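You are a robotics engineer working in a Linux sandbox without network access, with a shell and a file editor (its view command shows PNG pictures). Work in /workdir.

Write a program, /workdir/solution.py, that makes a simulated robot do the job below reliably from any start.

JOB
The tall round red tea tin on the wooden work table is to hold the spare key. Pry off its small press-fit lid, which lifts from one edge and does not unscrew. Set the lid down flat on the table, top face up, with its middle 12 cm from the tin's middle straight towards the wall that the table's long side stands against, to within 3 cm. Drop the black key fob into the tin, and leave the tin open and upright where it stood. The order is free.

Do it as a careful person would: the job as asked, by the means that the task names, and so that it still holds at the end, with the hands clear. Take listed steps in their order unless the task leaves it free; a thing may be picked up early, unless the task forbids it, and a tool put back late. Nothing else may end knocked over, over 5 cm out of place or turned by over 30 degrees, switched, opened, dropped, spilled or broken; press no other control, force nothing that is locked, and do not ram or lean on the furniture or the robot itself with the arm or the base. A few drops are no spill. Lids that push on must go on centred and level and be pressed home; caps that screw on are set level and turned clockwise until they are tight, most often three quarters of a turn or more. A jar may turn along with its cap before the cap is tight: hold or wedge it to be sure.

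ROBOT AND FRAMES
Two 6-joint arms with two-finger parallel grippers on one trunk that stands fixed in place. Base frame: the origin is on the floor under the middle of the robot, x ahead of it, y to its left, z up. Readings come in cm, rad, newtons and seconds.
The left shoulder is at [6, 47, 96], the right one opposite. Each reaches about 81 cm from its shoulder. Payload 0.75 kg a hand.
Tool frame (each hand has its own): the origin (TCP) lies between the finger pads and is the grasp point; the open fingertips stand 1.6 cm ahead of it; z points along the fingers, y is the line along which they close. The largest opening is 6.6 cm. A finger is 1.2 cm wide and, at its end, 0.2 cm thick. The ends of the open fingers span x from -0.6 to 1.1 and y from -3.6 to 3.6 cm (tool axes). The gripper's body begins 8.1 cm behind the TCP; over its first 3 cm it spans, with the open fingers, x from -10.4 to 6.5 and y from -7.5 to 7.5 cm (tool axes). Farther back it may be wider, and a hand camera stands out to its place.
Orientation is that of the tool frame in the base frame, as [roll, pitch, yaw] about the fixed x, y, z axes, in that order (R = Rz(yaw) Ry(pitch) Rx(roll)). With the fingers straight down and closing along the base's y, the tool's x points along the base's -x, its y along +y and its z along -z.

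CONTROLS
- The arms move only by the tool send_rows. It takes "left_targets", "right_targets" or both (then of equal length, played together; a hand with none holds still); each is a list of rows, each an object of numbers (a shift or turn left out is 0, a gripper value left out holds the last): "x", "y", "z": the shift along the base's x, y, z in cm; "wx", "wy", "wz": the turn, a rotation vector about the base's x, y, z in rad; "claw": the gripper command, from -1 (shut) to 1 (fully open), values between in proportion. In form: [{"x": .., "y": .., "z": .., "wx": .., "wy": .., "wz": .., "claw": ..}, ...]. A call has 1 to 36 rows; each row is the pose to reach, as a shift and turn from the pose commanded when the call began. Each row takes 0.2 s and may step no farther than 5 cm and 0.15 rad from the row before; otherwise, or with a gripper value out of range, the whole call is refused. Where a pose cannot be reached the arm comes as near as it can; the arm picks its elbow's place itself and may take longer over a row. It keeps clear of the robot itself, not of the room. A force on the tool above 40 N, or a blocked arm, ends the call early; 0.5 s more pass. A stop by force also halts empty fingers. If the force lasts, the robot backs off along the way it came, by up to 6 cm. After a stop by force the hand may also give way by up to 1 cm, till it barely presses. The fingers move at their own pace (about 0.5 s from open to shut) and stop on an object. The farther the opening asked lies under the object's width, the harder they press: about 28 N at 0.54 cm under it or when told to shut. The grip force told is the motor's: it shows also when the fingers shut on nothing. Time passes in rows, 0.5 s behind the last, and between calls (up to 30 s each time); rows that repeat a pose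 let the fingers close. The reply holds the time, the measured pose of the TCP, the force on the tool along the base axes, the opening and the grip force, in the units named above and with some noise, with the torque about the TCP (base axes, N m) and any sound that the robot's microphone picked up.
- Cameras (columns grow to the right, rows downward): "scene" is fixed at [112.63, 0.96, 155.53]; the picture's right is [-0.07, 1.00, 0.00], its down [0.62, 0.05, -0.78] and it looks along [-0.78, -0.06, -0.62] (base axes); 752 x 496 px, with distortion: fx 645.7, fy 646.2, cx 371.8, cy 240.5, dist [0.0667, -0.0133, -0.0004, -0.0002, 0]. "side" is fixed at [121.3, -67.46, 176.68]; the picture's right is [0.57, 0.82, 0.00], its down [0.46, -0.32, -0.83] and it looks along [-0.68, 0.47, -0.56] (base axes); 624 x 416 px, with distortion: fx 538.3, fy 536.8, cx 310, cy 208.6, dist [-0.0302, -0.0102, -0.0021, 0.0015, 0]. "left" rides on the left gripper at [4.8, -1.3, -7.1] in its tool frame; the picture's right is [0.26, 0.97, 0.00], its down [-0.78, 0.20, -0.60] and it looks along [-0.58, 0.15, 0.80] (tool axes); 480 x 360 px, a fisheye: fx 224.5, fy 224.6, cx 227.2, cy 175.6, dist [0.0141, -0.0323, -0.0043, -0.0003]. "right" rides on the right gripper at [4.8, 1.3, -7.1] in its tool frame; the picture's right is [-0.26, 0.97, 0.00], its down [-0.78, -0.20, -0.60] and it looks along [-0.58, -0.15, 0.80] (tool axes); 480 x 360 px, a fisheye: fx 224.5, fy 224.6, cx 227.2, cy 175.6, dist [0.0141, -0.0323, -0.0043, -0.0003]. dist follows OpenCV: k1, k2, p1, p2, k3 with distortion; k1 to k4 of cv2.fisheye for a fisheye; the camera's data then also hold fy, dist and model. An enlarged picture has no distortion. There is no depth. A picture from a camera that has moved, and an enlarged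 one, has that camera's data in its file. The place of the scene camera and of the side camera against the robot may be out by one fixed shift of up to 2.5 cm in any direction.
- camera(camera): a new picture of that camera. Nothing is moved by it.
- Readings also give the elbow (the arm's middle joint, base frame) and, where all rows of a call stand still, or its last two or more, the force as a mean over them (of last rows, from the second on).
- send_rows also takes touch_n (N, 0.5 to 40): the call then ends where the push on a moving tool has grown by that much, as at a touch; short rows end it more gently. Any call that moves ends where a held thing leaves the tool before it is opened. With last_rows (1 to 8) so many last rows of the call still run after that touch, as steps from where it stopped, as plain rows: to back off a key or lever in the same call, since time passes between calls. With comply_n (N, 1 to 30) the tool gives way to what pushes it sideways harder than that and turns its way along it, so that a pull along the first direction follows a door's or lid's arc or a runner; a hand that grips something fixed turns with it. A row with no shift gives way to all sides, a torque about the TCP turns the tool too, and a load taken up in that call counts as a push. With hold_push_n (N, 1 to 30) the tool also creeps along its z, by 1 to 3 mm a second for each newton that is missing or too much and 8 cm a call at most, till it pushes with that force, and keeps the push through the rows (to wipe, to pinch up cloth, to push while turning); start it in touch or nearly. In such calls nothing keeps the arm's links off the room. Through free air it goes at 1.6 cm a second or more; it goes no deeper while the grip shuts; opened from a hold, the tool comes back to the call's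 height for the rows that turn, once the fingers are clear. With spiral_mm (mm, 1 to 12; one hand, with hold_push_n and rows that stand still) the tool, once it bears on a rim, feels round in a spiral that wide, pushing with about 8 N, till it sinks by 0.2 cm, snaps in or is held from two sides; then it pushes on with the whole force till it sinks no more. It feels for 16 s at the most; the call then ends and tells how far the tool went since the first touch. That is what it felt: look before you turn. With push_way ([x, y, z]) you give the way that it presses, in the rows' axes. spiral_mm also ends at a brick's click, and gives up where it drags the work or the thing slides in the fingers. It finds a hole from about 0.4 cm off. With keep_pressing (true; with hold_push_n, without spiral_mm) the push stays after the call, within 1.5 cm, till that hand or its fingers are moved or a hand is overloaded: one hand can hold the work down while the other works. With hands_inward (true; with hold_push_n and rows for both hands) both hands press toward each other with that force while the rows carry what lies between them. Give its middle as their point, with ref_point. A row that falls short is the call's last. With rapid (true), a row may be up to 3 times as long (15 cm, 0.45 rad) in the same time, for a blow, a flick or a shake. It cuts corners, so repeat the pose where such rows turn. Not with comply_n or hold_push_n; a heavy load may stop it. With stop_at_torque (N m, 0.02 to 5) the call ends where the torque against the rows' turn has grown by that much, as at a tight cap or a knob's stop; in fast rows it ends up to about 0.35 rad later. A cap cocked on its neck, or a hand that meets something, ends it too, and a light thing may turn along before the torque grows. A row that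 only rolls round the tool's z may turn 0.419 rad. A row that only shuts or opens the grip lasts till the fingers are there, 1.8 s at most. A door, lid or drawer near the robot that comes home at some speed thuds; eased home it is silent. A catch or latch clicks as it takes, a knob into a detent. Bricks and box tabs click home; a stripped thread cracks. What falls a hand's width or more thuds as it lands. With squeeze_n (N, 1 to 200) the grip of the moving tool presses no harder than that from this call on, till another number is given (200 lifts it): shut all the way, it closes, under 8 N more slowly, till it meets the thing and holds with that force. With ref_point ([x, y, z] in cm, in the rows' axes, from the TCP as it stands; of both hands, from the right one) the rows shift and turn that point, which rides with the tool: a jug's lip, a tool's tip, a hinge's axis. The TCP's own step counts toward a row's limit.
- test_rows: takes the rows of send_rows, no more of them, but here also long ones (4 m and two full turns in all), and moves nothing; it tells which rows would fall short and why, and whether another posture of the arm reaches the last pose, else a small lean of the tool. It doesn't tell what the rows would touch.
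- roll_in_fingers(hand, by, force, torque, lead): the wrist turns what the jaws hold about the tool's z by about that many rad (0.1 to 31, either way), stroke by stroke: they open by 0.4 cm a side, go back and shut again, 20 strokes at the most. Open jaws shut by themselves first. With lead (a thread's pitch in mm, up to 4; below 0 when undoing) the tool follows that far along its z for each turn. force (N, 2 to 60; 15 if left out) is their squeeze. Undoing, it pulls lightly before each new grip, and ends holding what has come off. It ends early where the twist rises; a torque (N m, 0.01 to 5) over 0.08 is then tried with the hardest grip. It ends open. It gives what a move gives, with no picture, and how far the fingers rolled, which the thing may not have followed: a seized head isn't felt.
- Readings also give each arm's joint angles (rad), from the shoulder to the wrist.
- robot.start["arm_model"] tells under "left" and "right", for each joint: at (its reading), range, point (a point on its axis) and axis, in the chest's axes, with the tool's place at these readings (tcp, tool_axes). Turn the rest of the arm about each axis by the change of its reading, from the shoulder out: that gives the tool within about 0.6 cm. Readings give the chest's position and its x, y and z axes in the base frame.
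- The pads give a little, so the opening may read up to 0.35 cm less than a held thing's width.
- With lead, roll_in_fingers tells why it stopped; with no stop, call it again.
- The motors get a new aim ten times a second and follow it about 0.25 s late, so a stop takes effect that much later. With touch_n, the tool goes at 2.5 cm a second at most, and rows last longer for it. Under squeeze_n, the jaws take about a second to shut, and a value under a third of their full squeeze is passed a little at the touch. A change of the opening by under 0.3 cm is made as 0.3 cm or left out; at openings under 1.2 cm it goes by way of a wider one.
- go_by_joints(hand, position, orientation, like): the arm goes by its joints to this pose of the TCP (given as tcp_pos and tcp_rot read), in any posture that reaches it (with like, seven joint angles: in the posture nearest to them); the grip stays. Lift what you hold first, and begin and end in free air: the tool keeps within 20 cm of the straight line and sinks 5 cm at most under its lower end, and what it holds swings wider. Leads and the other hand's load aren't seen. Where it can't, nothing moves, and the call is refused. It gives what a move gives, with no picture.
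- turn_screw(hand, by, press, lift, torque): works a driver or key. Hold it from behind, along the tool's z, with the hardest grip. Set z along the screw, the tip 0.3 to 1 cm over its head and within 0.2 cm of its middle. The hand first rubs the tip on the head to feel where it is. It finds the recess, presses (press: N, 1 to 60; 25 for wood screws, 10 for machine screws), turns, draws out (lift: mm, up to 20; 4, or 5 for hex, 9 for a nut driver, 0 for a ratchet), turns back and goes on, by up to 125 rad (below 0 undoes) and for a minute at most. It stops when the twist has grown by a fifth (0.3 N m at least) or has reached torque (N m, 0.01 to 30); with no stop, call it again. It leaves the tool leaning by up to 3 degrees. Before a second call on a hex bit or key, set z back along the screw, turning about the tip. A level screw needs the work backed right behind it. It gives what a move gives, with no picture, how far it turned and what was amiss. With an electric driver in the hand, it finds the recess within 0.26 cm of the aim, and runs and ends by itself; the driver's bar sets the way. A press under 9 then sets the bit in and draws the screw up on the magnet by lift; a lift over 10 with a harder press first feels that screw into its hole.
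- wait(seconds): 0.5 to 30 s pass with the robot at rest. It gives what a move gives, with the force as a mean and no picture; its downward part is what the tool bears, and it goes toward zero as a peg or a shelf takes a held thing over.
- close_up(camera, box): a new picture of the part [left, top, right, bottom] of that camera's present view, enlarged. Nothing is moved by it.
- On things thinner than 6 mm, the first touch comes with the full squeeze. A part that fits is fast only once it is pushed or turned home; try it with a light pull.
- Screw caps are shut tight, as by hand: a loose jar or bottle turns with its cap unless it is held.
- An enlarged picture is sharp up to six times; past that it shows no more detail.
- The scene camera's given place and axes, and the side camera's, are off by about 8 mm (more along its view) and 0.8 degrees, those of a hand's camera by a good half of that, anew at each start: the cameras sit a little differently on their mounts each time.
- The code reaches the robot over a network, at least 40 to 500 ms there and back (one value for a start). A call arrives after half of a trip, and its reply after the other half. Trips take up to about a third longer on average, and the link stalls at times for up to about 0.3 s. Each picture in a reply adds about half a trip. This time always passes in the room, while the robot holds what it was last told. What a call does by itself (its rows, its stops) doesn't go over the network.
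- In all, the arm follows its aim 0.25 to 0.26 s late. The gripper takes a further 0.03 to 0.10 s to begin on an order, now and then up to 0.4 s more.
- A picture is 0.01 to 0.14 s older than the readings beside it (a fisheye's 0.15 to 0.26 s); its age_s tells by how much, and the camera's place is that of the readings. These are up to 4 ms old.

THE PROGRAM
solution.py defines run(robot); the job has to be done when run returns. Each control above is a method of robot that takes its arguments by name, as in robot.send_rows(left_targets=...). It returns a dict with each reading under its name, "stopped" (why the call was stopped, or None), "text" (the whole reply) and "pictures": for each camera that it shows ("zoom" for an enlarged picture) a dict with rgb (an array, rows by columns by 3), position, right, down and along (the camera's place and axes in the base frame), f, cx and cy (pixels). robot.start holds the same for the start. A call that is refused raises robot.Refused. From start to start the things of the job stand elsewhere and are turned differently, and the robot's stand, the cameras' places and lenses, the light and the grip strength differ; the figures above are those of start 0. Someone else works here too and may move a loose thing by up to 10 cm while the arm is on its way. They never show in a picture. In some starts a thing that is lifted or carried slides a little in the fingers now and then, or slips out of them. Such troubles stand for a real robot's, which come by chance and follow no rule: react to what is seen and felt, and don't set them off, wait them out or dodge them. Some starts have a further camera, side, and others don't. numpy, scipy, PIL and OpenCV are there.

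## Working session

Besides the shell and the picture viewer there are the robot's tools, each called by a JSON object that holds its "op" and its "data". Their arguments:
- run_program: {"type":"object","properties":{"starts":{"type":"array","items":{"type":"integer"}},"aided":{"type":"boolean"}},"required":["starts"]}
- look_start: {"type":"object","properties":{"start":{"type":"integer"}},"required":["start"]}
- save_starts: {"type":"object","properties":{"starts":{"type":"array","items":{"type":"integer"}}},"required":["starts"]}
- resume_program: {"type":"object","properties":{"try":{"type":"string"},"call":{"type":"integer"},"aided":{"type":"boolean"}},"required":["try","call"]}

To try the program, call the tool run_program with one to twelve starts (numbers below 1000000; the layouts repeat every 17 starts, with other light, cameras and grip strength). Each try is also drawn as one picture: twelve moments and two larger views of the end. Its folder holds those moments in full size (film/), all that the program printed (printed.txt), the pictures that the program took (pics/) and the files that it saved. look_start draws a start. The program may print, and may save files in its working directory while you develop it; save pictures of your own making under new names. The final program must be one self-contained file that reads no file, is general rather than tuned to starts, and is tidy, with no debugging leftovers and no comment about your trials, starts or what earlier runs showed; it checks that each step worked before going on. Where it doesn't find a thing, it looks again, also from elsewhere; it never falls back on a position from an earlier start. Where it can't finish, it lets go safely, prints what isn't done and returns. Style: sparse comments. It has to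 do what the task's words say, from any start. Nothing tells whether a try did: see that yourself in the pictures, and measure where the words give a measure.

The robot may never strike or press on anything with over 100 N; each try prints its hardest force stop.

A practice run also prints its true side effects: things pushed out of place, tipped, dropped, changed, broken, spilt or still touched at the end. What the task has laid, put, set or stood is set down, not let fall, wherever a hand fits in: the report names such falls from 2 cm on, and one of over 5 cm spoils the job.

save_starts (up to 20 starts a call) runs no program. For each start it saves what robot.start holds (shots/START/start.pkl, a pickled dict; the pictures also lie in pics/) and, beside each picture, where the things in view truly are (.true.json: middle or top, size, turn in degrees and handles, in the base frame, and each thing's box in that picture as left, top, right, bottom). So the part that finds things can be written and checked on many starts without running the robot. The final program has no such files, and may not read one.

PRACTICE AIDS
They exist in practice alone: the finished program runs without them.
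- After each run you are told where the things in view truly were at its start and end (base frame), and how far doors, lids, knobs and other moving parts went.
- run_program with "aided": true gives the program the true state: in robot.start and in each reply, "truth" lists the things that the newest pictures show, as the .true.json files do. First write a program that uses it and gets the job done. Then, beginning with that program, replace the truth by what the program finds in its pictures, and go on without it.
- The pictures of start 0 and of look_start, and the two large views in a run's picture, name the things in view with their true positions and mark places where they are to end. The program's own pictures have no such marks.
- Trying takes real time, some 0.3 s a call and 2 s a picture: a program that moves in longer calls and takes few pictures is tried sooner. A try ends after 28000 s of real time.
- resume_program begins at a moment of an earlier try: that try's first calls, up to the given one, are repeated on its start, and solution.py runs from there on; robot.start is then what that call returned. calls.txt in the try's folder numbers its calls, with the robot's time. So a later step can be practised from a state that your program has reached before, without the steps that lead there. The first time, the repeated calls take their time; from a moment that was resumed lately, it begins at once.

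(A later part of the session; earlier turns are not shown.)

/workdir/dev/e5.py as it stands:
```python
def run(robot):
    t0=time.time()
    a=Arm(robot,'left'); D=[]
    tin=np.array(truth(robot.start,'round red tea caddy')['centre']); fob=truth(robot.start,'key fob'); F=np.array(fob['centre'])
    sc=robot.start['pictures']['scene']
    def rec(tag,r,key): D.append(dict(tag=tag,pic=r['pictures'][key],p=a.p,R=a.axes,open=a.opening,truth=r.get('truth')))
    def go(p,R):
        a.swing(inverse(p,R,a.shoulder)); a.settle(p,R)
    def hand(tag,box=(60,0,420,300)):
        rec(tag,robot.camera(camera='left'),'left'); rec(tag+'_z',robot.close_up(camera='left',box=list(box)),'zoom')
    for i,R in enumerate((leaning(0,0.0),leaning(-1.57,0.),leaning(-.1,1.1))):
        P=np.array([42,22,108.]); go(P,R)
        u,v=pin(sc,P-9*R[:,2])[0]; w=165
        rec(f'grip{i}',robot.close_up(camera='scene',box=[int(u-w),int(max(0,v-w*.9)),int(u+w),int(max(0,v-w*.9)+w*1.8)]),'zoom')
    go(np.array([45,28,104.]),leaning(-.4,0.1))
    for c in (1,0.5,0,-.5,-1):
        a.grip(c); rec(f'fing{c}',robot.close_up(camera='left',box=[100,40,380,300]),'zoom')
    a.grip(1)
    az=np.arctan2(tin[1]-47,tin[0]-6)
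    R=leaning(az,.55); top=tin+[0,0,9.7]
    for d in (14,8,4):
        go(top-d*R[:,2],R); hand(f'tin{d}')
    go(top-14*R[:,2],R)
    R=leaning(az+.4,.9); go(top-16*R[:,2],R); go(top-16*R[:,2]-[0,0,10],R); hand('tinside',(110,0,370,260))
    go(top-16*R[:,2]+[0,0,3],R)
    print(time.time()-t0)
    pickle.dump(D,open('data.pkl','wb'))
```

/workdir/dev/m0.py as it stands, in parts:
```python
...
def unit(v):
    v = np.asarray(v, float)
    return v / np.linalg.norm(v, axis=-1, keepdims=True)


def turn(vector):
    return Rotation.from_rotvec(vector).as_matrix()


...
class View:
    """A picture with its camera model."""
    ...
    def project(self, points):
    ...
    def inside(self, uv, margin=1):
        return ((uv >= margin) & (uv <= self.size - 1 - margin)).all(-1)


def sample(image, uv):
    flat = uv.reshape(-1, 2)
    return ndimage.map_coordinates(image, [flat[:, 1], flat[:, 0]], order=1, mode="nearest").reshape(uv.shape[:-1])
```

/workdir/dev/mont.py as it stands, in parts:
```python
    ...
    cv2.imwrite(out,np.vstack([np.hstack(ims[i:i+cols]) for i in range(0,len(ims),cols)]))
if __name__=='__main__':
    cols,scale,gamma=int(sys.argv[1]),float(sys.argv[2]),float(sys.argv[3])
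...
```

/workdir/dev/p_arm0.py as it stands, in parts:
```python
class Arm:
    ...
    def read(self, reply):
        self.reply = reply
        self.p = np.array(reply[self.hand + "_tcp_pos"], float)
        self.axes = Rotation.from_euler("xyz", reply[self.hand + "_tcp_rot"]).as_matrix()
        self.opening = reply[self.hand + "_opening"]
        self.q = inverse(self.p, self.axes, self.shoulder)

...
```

View /workdir/pics/t.png

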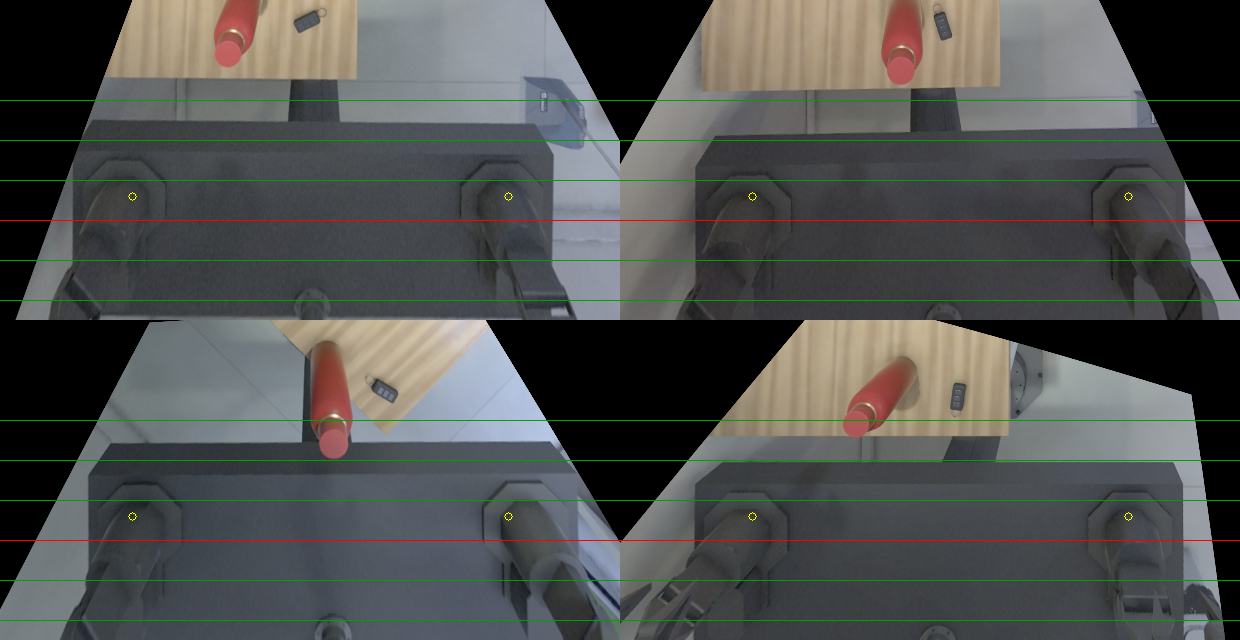

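View /workdir/pics/t2.png

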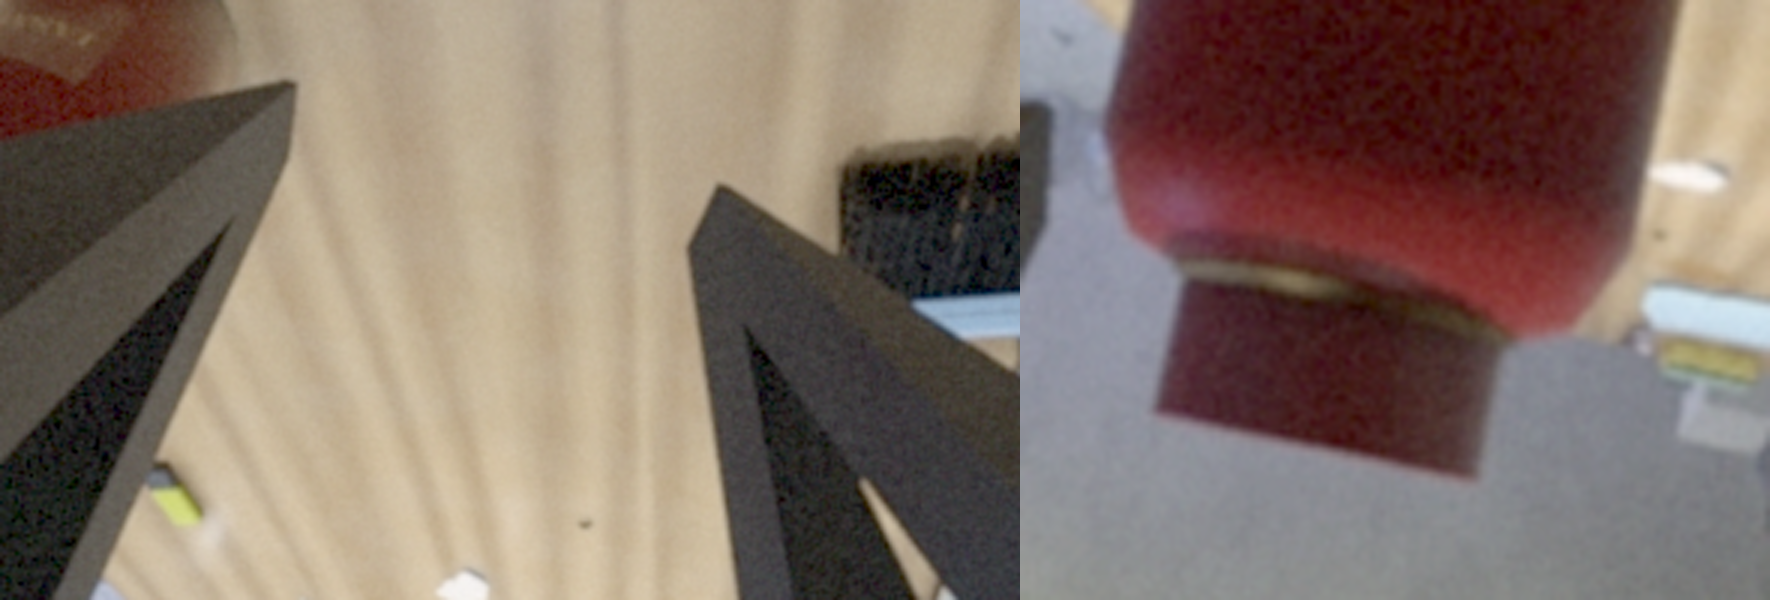

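```bash
cd /workdir/dev; cat > fit0.py <<'E'
from m0 import *
def blur(im,s): return cv2.GaussianBlur(im,(0,0),s)
def redness(rgb):
    r,g,b=np.moveaxis(blur(rgb,1.0),-1,0)
    return np.minimum(r-g,r-2*g+b)/(r+12)
def darkness(rgb):
    return -0.4*np.log(blur(rgb,1.0)[...,:2].mean(-1)+15)
def hull_edge(view,pts,w=None,spacing=5):
    uv=view.project(pts).astype(np.float32)
    idx=cv2.convexHull(uv,returnPoints=False)[:,0]
    nxt=np.roll(idx,-1); d=uv[nxt]-uv[idx]; L=np.linalg.norm(d,axis=1)+1e-9
    cum=np.r_[0,np.cumsum(L)]
    s=np.arange(0,cum[-1],max(spacing,cum[-1]/400)); k=np.searchsorted(cum,s,side='right')-1; t=(s-cum[k])/L[k]
    n=np.c_[d[k,1],-d[k,0]]/L[k,None]
    return idx[k],nxt[k],t,n,uv[idx]
def search(view,score,uv,n,reach):
    s=np.arange(-reach-1,reach+1.1,0.5)
    at=uv[:,None]+s[None,:,None]*n[:,None]
    tang=np.c_[-n[:,1],n[:,0]][:,None]
    prof=sum(sample(score,at+k*tang) for k in (-1.5,0,1.5))/3
    drop=prof[:,:-4]-prof[:,4:]; s=s[2:-2]
    k=np.argmax(drop*(1-0.5*(s/reach)**2),1); st=drop[np.arange(len(k)),k]
    off=s[k]
    f=np.arange(-3,3.1,.5)
    at=uv[:,None]+(off[:,None]+f)[...,None]*n[:,None]
    c=np.stack([sum(sample(view.rgb[...,j],at+k*tang) for k in (-1.5,0,1.5)) for j in range(3)],-1)
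    g=((c[:,2:]-c[:,:-2])**2).sum(-1)
    return off+(g*f[1:-1]).sum(1)/(g.sum(1)+1e-9),st
E
cat > cal_f.py <<'E'
from fit0 import *
import pickle
np.set_printoptions(precision=3,suppress=True,linewidth=200)
D={d['tag']:d for d in pickle.load(open('../runs/008_start5/data.pkl','rb'))}
def finger(P):
    xa,xb,zt,t,xc,xd,yd,xe=P
    return np.array([[xa,0,zt],[xa,t,zt],[xb,0,zt],[xb,t,zt],[xc,0,-3.5],[xc,1,-3.5],[xd,yd,-2],[xe,0,-2]])
P=np.array([-.45,.45,1.6,.2,-1.5,1.9,1.3,1.9]); c=np.zeros(3)
V=[(D[k],View(D[k]['pic'])) for k in ('fing1','fing0.5','fing0','fing-0.5')]
def world(d,P,c,sg):
    f=finger(P)+[0,d['open']/2,0]
    return d['p']+(f*[1,sg,1]+[0,c[1],0])@d['R'].T
for reach in (20,14,10,6,4,3,3):
    obs=[]
    for d,v in V:
        sc=darkness(v.rgb)
        for sg in (1,-1):
            W=world(d,P,c,sg); i,j,t,n,_=hull_edge(v,W,spacing=3)
            X=W[i]+t[:,None]*(W[j]-W[i]); uv=v.project(X)
            ok=((i<4)|(j<4))&v.inside(uv,5)
            off,st=search(v,sc,uv,n,reach); ok&=st>.08
            obs.append((d,v,sg,i[ok],j[ok],t[ok],n[ok],(uv+off[:,None]*n)[ok]))
    def res(x):
        r=[]
        for d,v,sg,i,j,t,n,m in obs:
            W=world(d,x[:8],x[8:],sg); r.append(((v.project(W[i]+t[:,None]*(W[j]-W[i]))-m)*n).sum(1))
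        return np.concatenate(r+[(x-np.r_[P,c])*.5])
    s=least_squares(res,np.r_[P,c],loss='cauchy',f_scale=reach/4); P,c=s.x[:8],s.x[8:]
    print(P,c,np.median(np.abs(s.fun)),np.percentile(np.abs(s.fun),90))
ims=[]
for d,v in V[::2]:
    im=cv2.resize((255*(v.rgb[:,:,::-1]/255.)**.5).astype(np.uint8),None,fx=1.5,fy=1.5)
    for sg in (1,-1):
        h=hull_edge(v,world(d,P,c,sg))[-1]; cv2.polylines(im,[np.int32((h+.5)*1.5-.5)],True,(0,255,0))
    ims.append(im[200:])
cv2.imwrite('../pics/t.png',np.hstack(ims))
E
python3 cal_f.py
```

```text
[-0.424  0.575  1.184  0.079 -1.023  1.174  1.959  1.672] [ 0.    -0.085  0.   ] 1.1943245405315608 5.343024505313581
[-0.452  0.582  1.184  0.045 -0.991  1.292  1.279  1.287] [ 0.    -0.076  0.   ] 0.7627874065475119 4.210201669786351
[-0.448  0.588  1.195  0.032 -0.993  1.244  1.455  0.625] [ 0.    -0.071  0.   ] 0.7666030519734245 3.884455174241482
[-0.452  0.575  1.193  0.059 -0.972  1.223  1.505 -0.9  ] [ 0.    -0.063  0.   ] 0.7265774860304836 3.6228998069523715
[-0.453  0.544  1.214  0.111 -6.118  1.184  1.583 -0.848] [ 0.    -0.039  0.   ] 0.3558283064439262 2.368175157772863
[ 0.003  0.519  1.246  0.142 -5.622  1.149  1.651 -5.118] [ 0.   -0.02  0.  ] 0.1910890711662454 1.3684723460443142
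[ -0.578   0.517   1.252   0.139 -23.2     1.148   1.653   1.733] [ 0.    -0.019  0.   ] 0.1905850897688122 1.3622626624699339
```

View /workdir/pics/t.png

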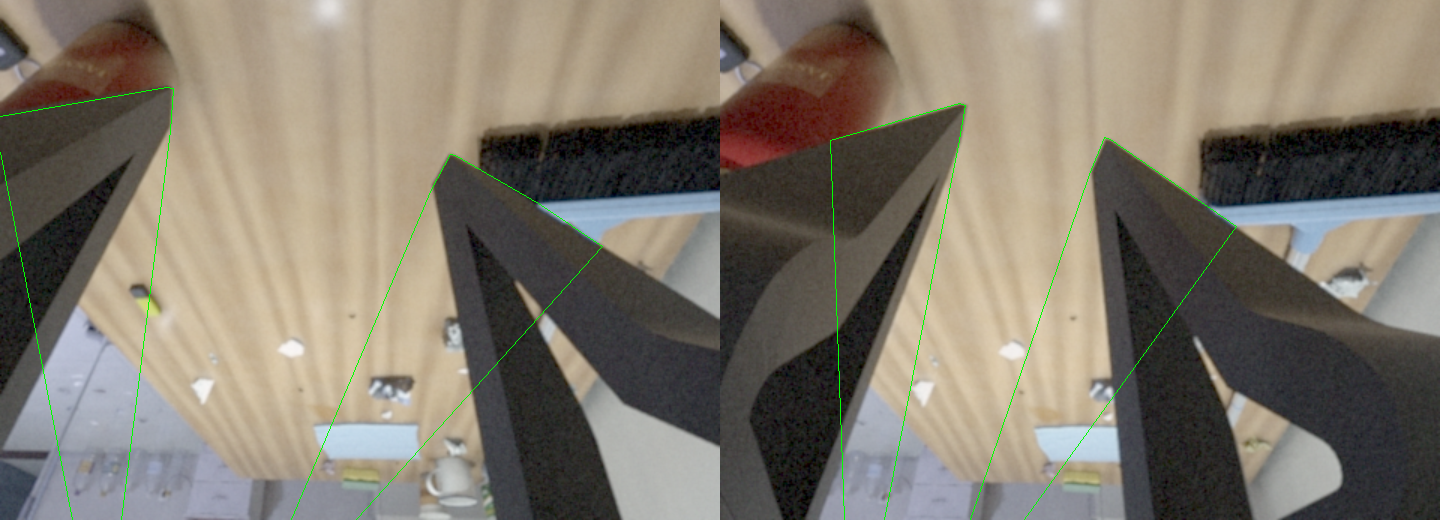

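```bash
cd /workdir/dev; python3 - <<'E'
s=open('cal_f.py').read()
s=s.replace("xa,xb,zt,t,xc,xd,yd,xe=P","xa,xb,zt,t,xc,xd,yd,yc=P")
s=s.replace("[xc,0,-3.5],[xc,1,-3.5],[xd,yd,-2],[xe,0,-2]]","[xc,yc,-3.5],[xc,yc+1,-3.5],[xd,yd,-2],[xd,yc*.7,-2]]")
s=s.replace("P=np.array([-.45,.45,1.6,.2,-1.5,1.9,1.3,1.9])","P=np.array([-.5,.52,1.25,.14,-1.,1.15,1.65,.2])")
s=s.replace("for reach in (20,14,10,6,4,3,3)","for reach in (14,10,6,4,3,3)")
open('cal_f.py','w').write(s)
E
python3 cal_f.py
```

```text
[-0.475  0.513  1.266  0.141 -1.979  1.155  1.64   0.439] [ 0.    -0.018  0.   ] 0.38840331420323726 1.3458377865357496
[-0.47   0.51   1.268  0.144 -2.271  1.148  1.653  0.521] [ 0.    -0.016  0.   ] 0.2936020594661737 1.3104638959892807
[-0.483  0.499  1.281  0.157 -2.3    1.133  1.682  0.523] [ 0.    -0.008  0.   ] 0.30020316647805667 1.2247851732713593
[-0.491  0.487  1.301  0.164 -2.323  1.121  1.704  0.526] [ 0.    -0.002  0.   ] 0.2821703916811727 1.4225643869962228
[-0.496  0.481  1.311  0.166 -2.332  1.113  1.72   0.526] [-0.     0.001  0.   ] 0.2485161050008029 1.552892918870565
[-0.496  0.481  1.311  0.167 -2.33   1.113  1.72   0.525] [-0.     0.001  0.   ] 0.24294563614231826 1.5496453626941176
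```

```bash
cd /workdir/dev; cat > cal_f2.py <<'E'
from fit0 import *
import pickle
np.set_printoptions(precision=2,suppress=True,linewidth=200)
FE=np.array([[[-2.33,.525,-3.5],[-.496,0,1.31]],[[-.496,0,1.31],[.481,0,1.31]],[[.481,.167,1.31],[1.113,1.72,-2]]])
def fpts(opening,FE=FE):
    t=np.linspace(.05,.95,14)[:,None]
    X=np.concatenate([a+t*(b-a) for a,b in FE]); T=np.repeat(FE[:,1]-FE[:,0],14,0)
    X=X+[0,opening/2,0]
    return np.r_[X,X*[1,-1,1]],np.r_[T,-T*[1,-1,1]]
def cal(v,p,R,opening):
    X,T=fpts(opening); sc=darkness(v.rgb)
    W=p+X@R.T
    d=v.project(W+.01*T@R.T)-v.project(W); n=unit(np.c_[-d[:,1],d[:,0]])
    g=np.arange(-1.2,1.21,.15); G=np.stack(np.meshgrid(g,g,g),-1).reshape(-1,3)
    uv=v.project(W[None]-(G@R.T)[:,None])
    s=np.minimum(sample(sc,uv-2.5*n)-sample(sc,uv+2.5*n),.3).mean(1)
    c=G[np.argmax(s)]
    for reach in (4,3):
        uv=v.project(W-R@c); off,st=search(v,sc,uv,n,reach); ok=(st>.06)&v.inside(uv,4); m=uv+off[:,None]*n
        r=least_squares(lambda c:((v.project(W-R@c)-m)*n).sum(1)[ok],c,loss='cauchy',f_scale=.6); c=r.x
    return c,s.max(),np.median(np.abs(r.fun)),ok.mean()
if __name__=='__main__':
  C={'left':[],'right':[]}
  for st in range(17):
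    d=pickle.load(open(f'../shots/{st}/start.pkl','rb'))
    o=[]
    for h in C:
        v=View(d['pictures'][h]); p=np.array(d[h+'_tcp_pos']); R=Rotation.from_euler('xyz',d[h+'_tcp_rot']).as_matrix()
        c,s,med,ok=cal(v,p,R,d[h+'_opening']); C[h].append(c); o+=[(v.origin-p)@R,c,np.array([s,med,ok])]
    print(st,*o)
  for h in C: print(h,np.mean(C[h],0),np.std(C[h],0))
E
python3 cal_f2.py
```

```text
0 [ 4.91 -1.19 -7.12] [ 1.1  -1.    1.15] [0.11 1.11 0.48] [ 4.72  1.27 -7.11] [-0.06 -1.55 -0.17] [0.02 0.45 0.13]
1 [ 4.77 -1.15 -7.12] [1.07 0.25 0.38] [0.08 0.4  0.4 ] [ 4.79  1.21 -7.1 ] [ 0.14 -0.29  1.36] [0.04 1.67 0.27]
2 [ 4.9  -1.21 -7.16] [ 1.02 -0.7   1.4 ] [0.06 0.68 0.21] [ 4.74  1.26 -7.1 ] [ 0.34 -1.1   0.74] [0.04 1.66 0.23]
3 [ 4.84 -1.42 -7.12] [-10.43   4.09  -0.7 ] [0.04  nan 0.  ] [ 4.81  1.36 -7.13] [ 0.7  -0.57  0.98] [0.04 2.04 0.27]
4 [ 4.63 -1.3  -7.13] [0.48 0.53 0.78] [0.04 2.02 0.25] [ 4.87  1.26 -7.13] [ 0.92 -0.62  0.31] [0.04 2.06 0.29]
5 [ 4.94 -1.28 -7.12] [-0.5   1.18  0.9 ] [0.04 0.44 0.19] [ 4.74  1.32 -7.13] [-0.96  0.84  0.76] [0.05 1.09 0.21]
6 [ 4.83 -1.41 -7.14] [ 0.69 -0.97  1.17] [0.05 0.22 0.25] [ 4.81  1.33 -7.14] [ 0.04 -1.05  0.97] [0.03 1.39 0.21]
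7 [ 4.78 -1.4  -7.15] [ 1.19 -0.23  0.72] [0.06 0.69 0.32] [ 4.85  1.33 -7.12] [ 0.83 -1.19  0.87] [0.03 2.33 0.2 ]
8 [ 4.68 -1.22 -7.13] [-1.09 -2.66 -4.66] [0.04 1.79 0.08] [ 4.88  1.23 -7.1 ] [ 0.33 -0.87  0.63] [0.03 1.2  0.23]
9 [ 4.97 -1.26 -7.11] [0.08 1.12 0.99] [0.03 1.31 0.13] [ 4.75  1.3  -7.14] [ 1.21 -1.21  0.58] [0.03 2.47 0.23]
10 [ 4.82 -1.12 -7.12] [ 1.7   2.39 -4.02] [0.03 0.23 0.13] [ 4.8   1.23 -7.08] [ 0.51 -1.05  0.94] [0.03 1.59 0.19]
11 [ 4.68 -1.35 -7.12] [-1.82  0.1   2.75] [0.04 1.29 0.21] [ 4.85  1.28 -7.12] [-0.13 -0.52  0.37] [0.04 1.24 0.26]
12 [ 4.7  -1.32 -7.11] [ 0.79 -1.08  1.32] [0.06 0.34 0.31] [ 4.84  1.27 -7.11] [ 0.28 -1.15  0.89] [0.04 1.72 0.24]
13 [ 4.74 -1.36 -7.12] [-0.92  1.31  0.01] [0.04 1.51 0.19] [ 4.85  1.29 -7.08] [ 0.58 -0.73 -0.02] [0.04 1.51 0.27]
14 [ 4.85 -1.12 -7.13] [1.24 0.28 0.48] [0.06 0.55 0.29] [ 4.75  1.21 -7.12] [ 1.03 -0.57  0.61] [0.04 1.76 0.27]
15 [ 4.92 -1.31 -7.1 ] [ 0.08 -0.33 -0.14] [0.07 0.71 0.45] [ 4.77  1.33 -7.12] [ 0.58 -1.06  1.34] [0.04 1.91 0.27]
16 [ 4.89 -1.39 -7.11] [1.27 0.99 1.  ] [0.06 0.7  0.23] [ 4.79  1.32 -7.13] [ 0.72 -1.5  -1.06] [0.03 1.4  0.07]
left [-0.24  0.31  0.21] [2.72 1.48 1.81]
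right [ 0.41 -0.84  0.59] [0.5  0.54 0.57]
numpy/_core/fromnumeric.py:3860: RuntimeWarning: Mean of empty slice.
  return _methods._mean(a, axis=axis, dtype=dtype,
numpy/_core/_methods.py:144: RuntimeWarning: invalid value encountered in scalar divide
  ret = ret.dtype.type(ret / rcount)
```

```bash
cd /workdir/dev; sed -i 's/n=unit(np.c_\[-d\[:,1\],d\[:,0\]\])/n=unit(np.c_[d[:,1],-d[:,0]])/' cal_f2.py; python3 cal_f2.py
```

```text
0 [ 4.91 -1.19 -7.12] [-0.62 -0.15  0.04] [0.28 0.38 0.98] [ 4.72  1.27 -7.11] [-1.24 -0.04  0.51] [0.29 0.22 0.99]
1 [ 4.77 -1.15 -7.12] [-0.9   0.24 -0.01] [0.28 0.21 0.96] [ 4.79  1.21 -7.1 ] [-0.59  0.5  -0.  ] [0.3  0.09 1.  ]
2 [ 4.9  -1.21 -7.16] [-1.14 -0.3   0.45] [0.28 0.32 0.98] [ 4.74  1.26 -7.1 ] [-0.54 -0.12 -0.16] [0.3  0.25 1.  ]
3 [ 4.84 -1.42 -7.12] [-0.59  0.25  0.15] [0.3  0.15 1.  ] [ 4.81  1.36 -7.13] [-0.15  0.25 -0.36] [0.3 0.1 1. ]
4 [ 4.63 -1.3  -7.13] [-0.12 -0.31 -1.14] [0.28 0.11 0.96] [ 4.87  1.26 -7.13] [-0.07  0.22 -0.63] [0.3  0.28 1.  ]
5 [ 4.94 -1.28 -7.12] [-0.06  0.01 -0.01] [0.22 0.14 0.81] [ 4.74  1.32 -7.13] [-0.6  -0.32 -0.27] [0.27 0.15 0.93]
6 [ 4.83 -1.41 -7.14] [ 0.04  0.08 -0.54] [0.3  0.39 1.  ] [ 4.81  1.33 -7.14] [-0.75 -0.15 -0.04] [0.29 0.39 0.98]
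7 [ 4.78 -1.4  -7.15] [-0.35 -0.07  0.09] [0.29 0.31 1.  ] [ 4.85  1.33 -7.12] [-0.38 -0.05 -0.13] [0.3  0.11 1.  ]
8 [ 4.68 -1.22 -7.13] [-0.22 -0.11 -0.1 ] [0.3  0.14 1.  ] [ 4.88  1.23 -7.1 ] [-0.61  0.04 -0.11] [0.3 0.4 1. ]
9 [ 4.97 -1.26 -7.11] [-1.16 -0.01 -0.25] [0.24 0.3  0.86] [ 4.75  1.3  -7.14] [-0.42  0.12  0.17] [0.3  0.24 1.  ]
10 [ 4.82 -1.12 -7.12] [-0.11 -0.24 -0.29] [0.26 0.16 0.94] [ 4.8   1.23 -7.08] [-0.36 -0.1   0.04] [0.25 0.17 0.9 ]
11 [ 4.68 -1.35 -7.12] [-0.2   0.44 -0.36] [0.3  0.15 1.  ] [ 4.85  1.28 -7.12] [-0.92  0.49 -0.57] [0.3  0.12 1.  ]
12 [ 4.7  -1.32 -7.11] [-0.64  0.48 -0.04] [0.28 0.19 0.98] [ 4.84  1.27 -7.11] [-0.5  -0.2  -0.48] [0.3  0.41 1.  ]
13 [ 4.74 -1.36 -7.12] [ 0.41  0.03 -1.16] [0.24 0.2  0.94] [ 4.85  1.29 -7.08] [-0.5   0.19 -0.62] [0.3  0.35 1.  ]
14 [ 4.85 -1.12 -7.13] [-0.98  0.02  0.52] [0.27 0.13 0.95] [ 4.75  1.21 -7.12] [-0.    0.33 -0.26] [0.3  0.25 1.  ]
15 [ 4.92 -1.31 -7.1 ] [-1.29 -0.1  -0.64] [0.19 0.17 0.64] [ 4.77  1.33 -7.12] [ 0.02 -0.23 -0.68] [0.3  0.27 1.  ]
16 [ 4.89 -1.39 -7.11] [-0.85  0.61  0.58] [0.24 0.08 0.79] [ 4.79  1.32 -7.13] [-1.12 -0.12  0.88] [0.21 0.4  0.77]
left [-0.52  0.05 -0.16] [0.47 0.26 0.49]
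right [-0.51  0.05 -0.16] [0.35 0.24 0.4 ]
```

```bash
cd /workdir/dev; cat > cal_t.py <<'E'
from fit0 import *
import pickle,json
from PIL import Image
np.set_printoptions(precision=2,suppress=True,linewidth=200)
def load(f):
    d=json.load(open(f+'.json')); d['rgb']=np.array(Image.open(f+'.png').convert('RGB')); return d
D={d['tag']:d for d in pickle.load(open('../runs/008_start5/data.pkl','rb'))}
V=[(View(load('../runs/003_start2/pics/002_zoom')),[42.1,12.1,78],1),(View(load('../runs/006_start2/pics/036_zoom')),[42.5,12.6,78],0),
   (View(D['tinside_z']['pic']),[52.7,9.2,78],1),(View(load('../runs/006_start2/pics/050_zoom')),[42.5,12.6,78],0),(View(load('../runs/003_start2/pics/001_zoom')),[42.1,12.1,78],1)]
A=np.linspace(0,2*np.pi,64,endpoint=False)
def rev(prof): return np.concatenate([np.c_[r*np.cos(A),r*np.sin(A),z+0*A] for r,z in prof])
def parts(P,closed):
    r0,r1,z1,r2,r3,ro,zo,ri,zi,rn,zl=P
    return [rev([(r0,0),(r1,z1),(r2,15.2),(r3,16.0),(ro,zo)]),rev([(2.7,zl),(2.7,19.0)] if closed else [(rn,16.6),(rn,18.6)]),rev([(ro,zo)]),rev([(2.7,zl) if closed else (ri,zi)])]
P=np.array([3.9,4.4,13.8,4.1,3.55,3.05,16.35,2.72,16.6,2.5,16.8])
X=np.array([np.r_[p,0,0] for v,p,c in V],float)
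def W(P,x,c): 
    R=turn([x[3],x[4],0]); return [(q-[0,0,17])@R.T+[0,0,17]+x[:3] for q in parts(P,c)]
def inpoly(h,uv): return np.array([cv2.pointPolygonTest(h.reshape(-1,1,2),(float(a),float(b)),True)>-2 for a,b in uv])
def samples(v,P,x,c):
    w=W(P,x,c); H=[hull_edge(v,w[k],spacing=4) for k in (0,1)]; out=[]
    for k in (0,1):
        i,j,t,n,h=H[k]; Y=w[k][i]+t[:,None]*(w[k][j]-w[k][i]); uv=v.project(Y)
        ok=v.inside(uv,5)&~inpoly(H[1-k][4],uv)&(Y[:,2]>x[2]+8)
        out.append((k,i[ok],j[ok],t[ok],n[ok]))
    for k,sg in ((2,-1),(3,1)):
        i,j,t,n,h=hull_edge(v,w[k],spacing=4); Y=w[k][i]+t[:,None]*(w[k][j]-w[k][i])
        ok=(unit((Y-w[k].mean(0))[:,:2])@unit((v.origin-w[k].mean(0))[:2])>.15)&v.inside(v.project(Y),5)
        out.append((k,i[ok],j[ok],t[ok],sg*n[ok]))
    return out
SC=[redness(v.rgb) for v,_,_ in V]
for m,(v,p,c) in enumerate(V):
    w=W(P,X[m],c); S=samples(v,P,X[m],c); Y=np.concatenate([w[k][i]+t[:,None]*(w[k][j]-w[k][i]) for k,i,j,t,n in S]); n=np.concatenate([s[4] for s in S])
    g=np.arange(-3,3.1,.1); G=np.stack(np.meshgrid(g,g,[-1,0,1]),-1).reshape(-1,3)@v.axes.T
    uv=v.project(Y[None,::3]+G[:,None]); n=n[::3]
    s=np.clip(sample(SC[m],uv-3*n)-sample(SC[m],uv+3*n),-.3,.3).mean(1); X[m,:3]+=G[s.argmax()]; print(G[s.argmax()],s.max())
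X0=X.copy();P0=P.copy()
for reach in (10,7,5,4,3,3):
    obs=[]
    for m,(v,p,c) in enumerate(V):
        w=W(P,X[m],c)
        for k,i,j,t,n in samples(v,P,X[m],c):
            if not len(i): continue
            uv=v.project(w[k][i]+t[:,None]*(w[k][j]-w[k][i])); off,st=search(v,SC[m],uv,n,reach); ok=st>.08
            obs.append((m,k,i[ok],j[ok],t[ok],n[ok],(uv+off[:,None]*n)[ok]))
    def res(x):
        Q=x[:11];Xs=x[11:].reshape(-1,5); ws=[W(Q,Xs[m],V[m][2]) for m in range(len(V))]
        return np.concatenate([((V[m][0].project(ws[m][k][i]+t[:,None]*(ws[m][k][j]-ws[m][k][i]))-uv)*n).sum(1) for m,k,i,j,t,n,uv in obs]+[(Q-P0)*2,(Xs[:,3:]*[[300],[300],[30],[30],[300]]).ravel()])
    s=least_squares(res,np.r_[P,X.ravel()],loss='soft_l1',f_scale=.7); P=s.x[:11];X=s.x[11:].reshape(-1,5)
    print(P,np.median(np.abs(s.fun)),np.percentile(np.abs(s.fun),90))
print(X)
ims=[]
for m in (0,1,3):
    v,p,c=V[m]; im=(255*(v.rgb[:,:,::-1]/255.)**.6).astype(np.uint8).copy(); w=W(P,X[m],c)
    for k,i,j,t,n in samples(v,P,X[m],c):
        for u in v.project(w[k][i]+t[:,None]*(w[k][j]-w[k][i])): im[int(round(u[1])),int(round(u[0]))]=(0,255,0)
    ims.append(cv2.resize(im[:340,[30,80,100][len(ims)]:[500,550,450][len(ims)]],None,fx=1.4,fy=1.4))
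cv2.imwrite('../pics/t.png',np.hstack(ims))
E
python3 cal_t.py
```

```text
[-2.28 -0.19  0.9 ] 0.19951522
[-2.38 -0.05  1.05] 0.19186592
[ 0.93 -0.95  0.94] 0.2926402
[-0.42  1.21  0.09] 0.22787869
[-2.35 -0.17  0.97] 0.29050517
[ 4.41  4.45 14.44  4.26  3.94  2.93 16.63  2.61 16.83  2.43 16.83] 0.2132968967617399 1.430157636827638
[ 4.38  4.43 14.73  4.26  3.86  2.93 16.63  2.61 16.83  2.43 16.84] 0.15264517994111929 0.6082159042701587
[ 4.38  4.43 14.76  4.23  3.85  2.92 16.65  2.6  16.84  2.43 16.85] 0.13760946518931677 0.43257007985641827
[ 4.38  4.43 14.76  4.22  3.85  2.93 16.65  2.61 16.84  2.43 16.85] 0.13730596646419982 0.41925682495813565
[ 4.38  4.43 14.76  4.22  3.85  2.93 16.64  2.61 16.84  2.43 16.85] 0.13620180274535132 0.40359334626254356
[ 4.38  4.43 14.76  4.22  3.85  2.93 16.65  2.61 16.84  2.43 16.85] 0.1369818521829058 0.4073257089862182
[[39.27 12.44 78.02  0.    0.01]
 [39.69 12.94 78.07  0.    0.01]
 [52.9   8.41 78.88  0.   -0.03]
 [41.89 13.89 78.05 -0.01  0.03]
 [39.18 12.49 77.92 -0.    0.01]]
```

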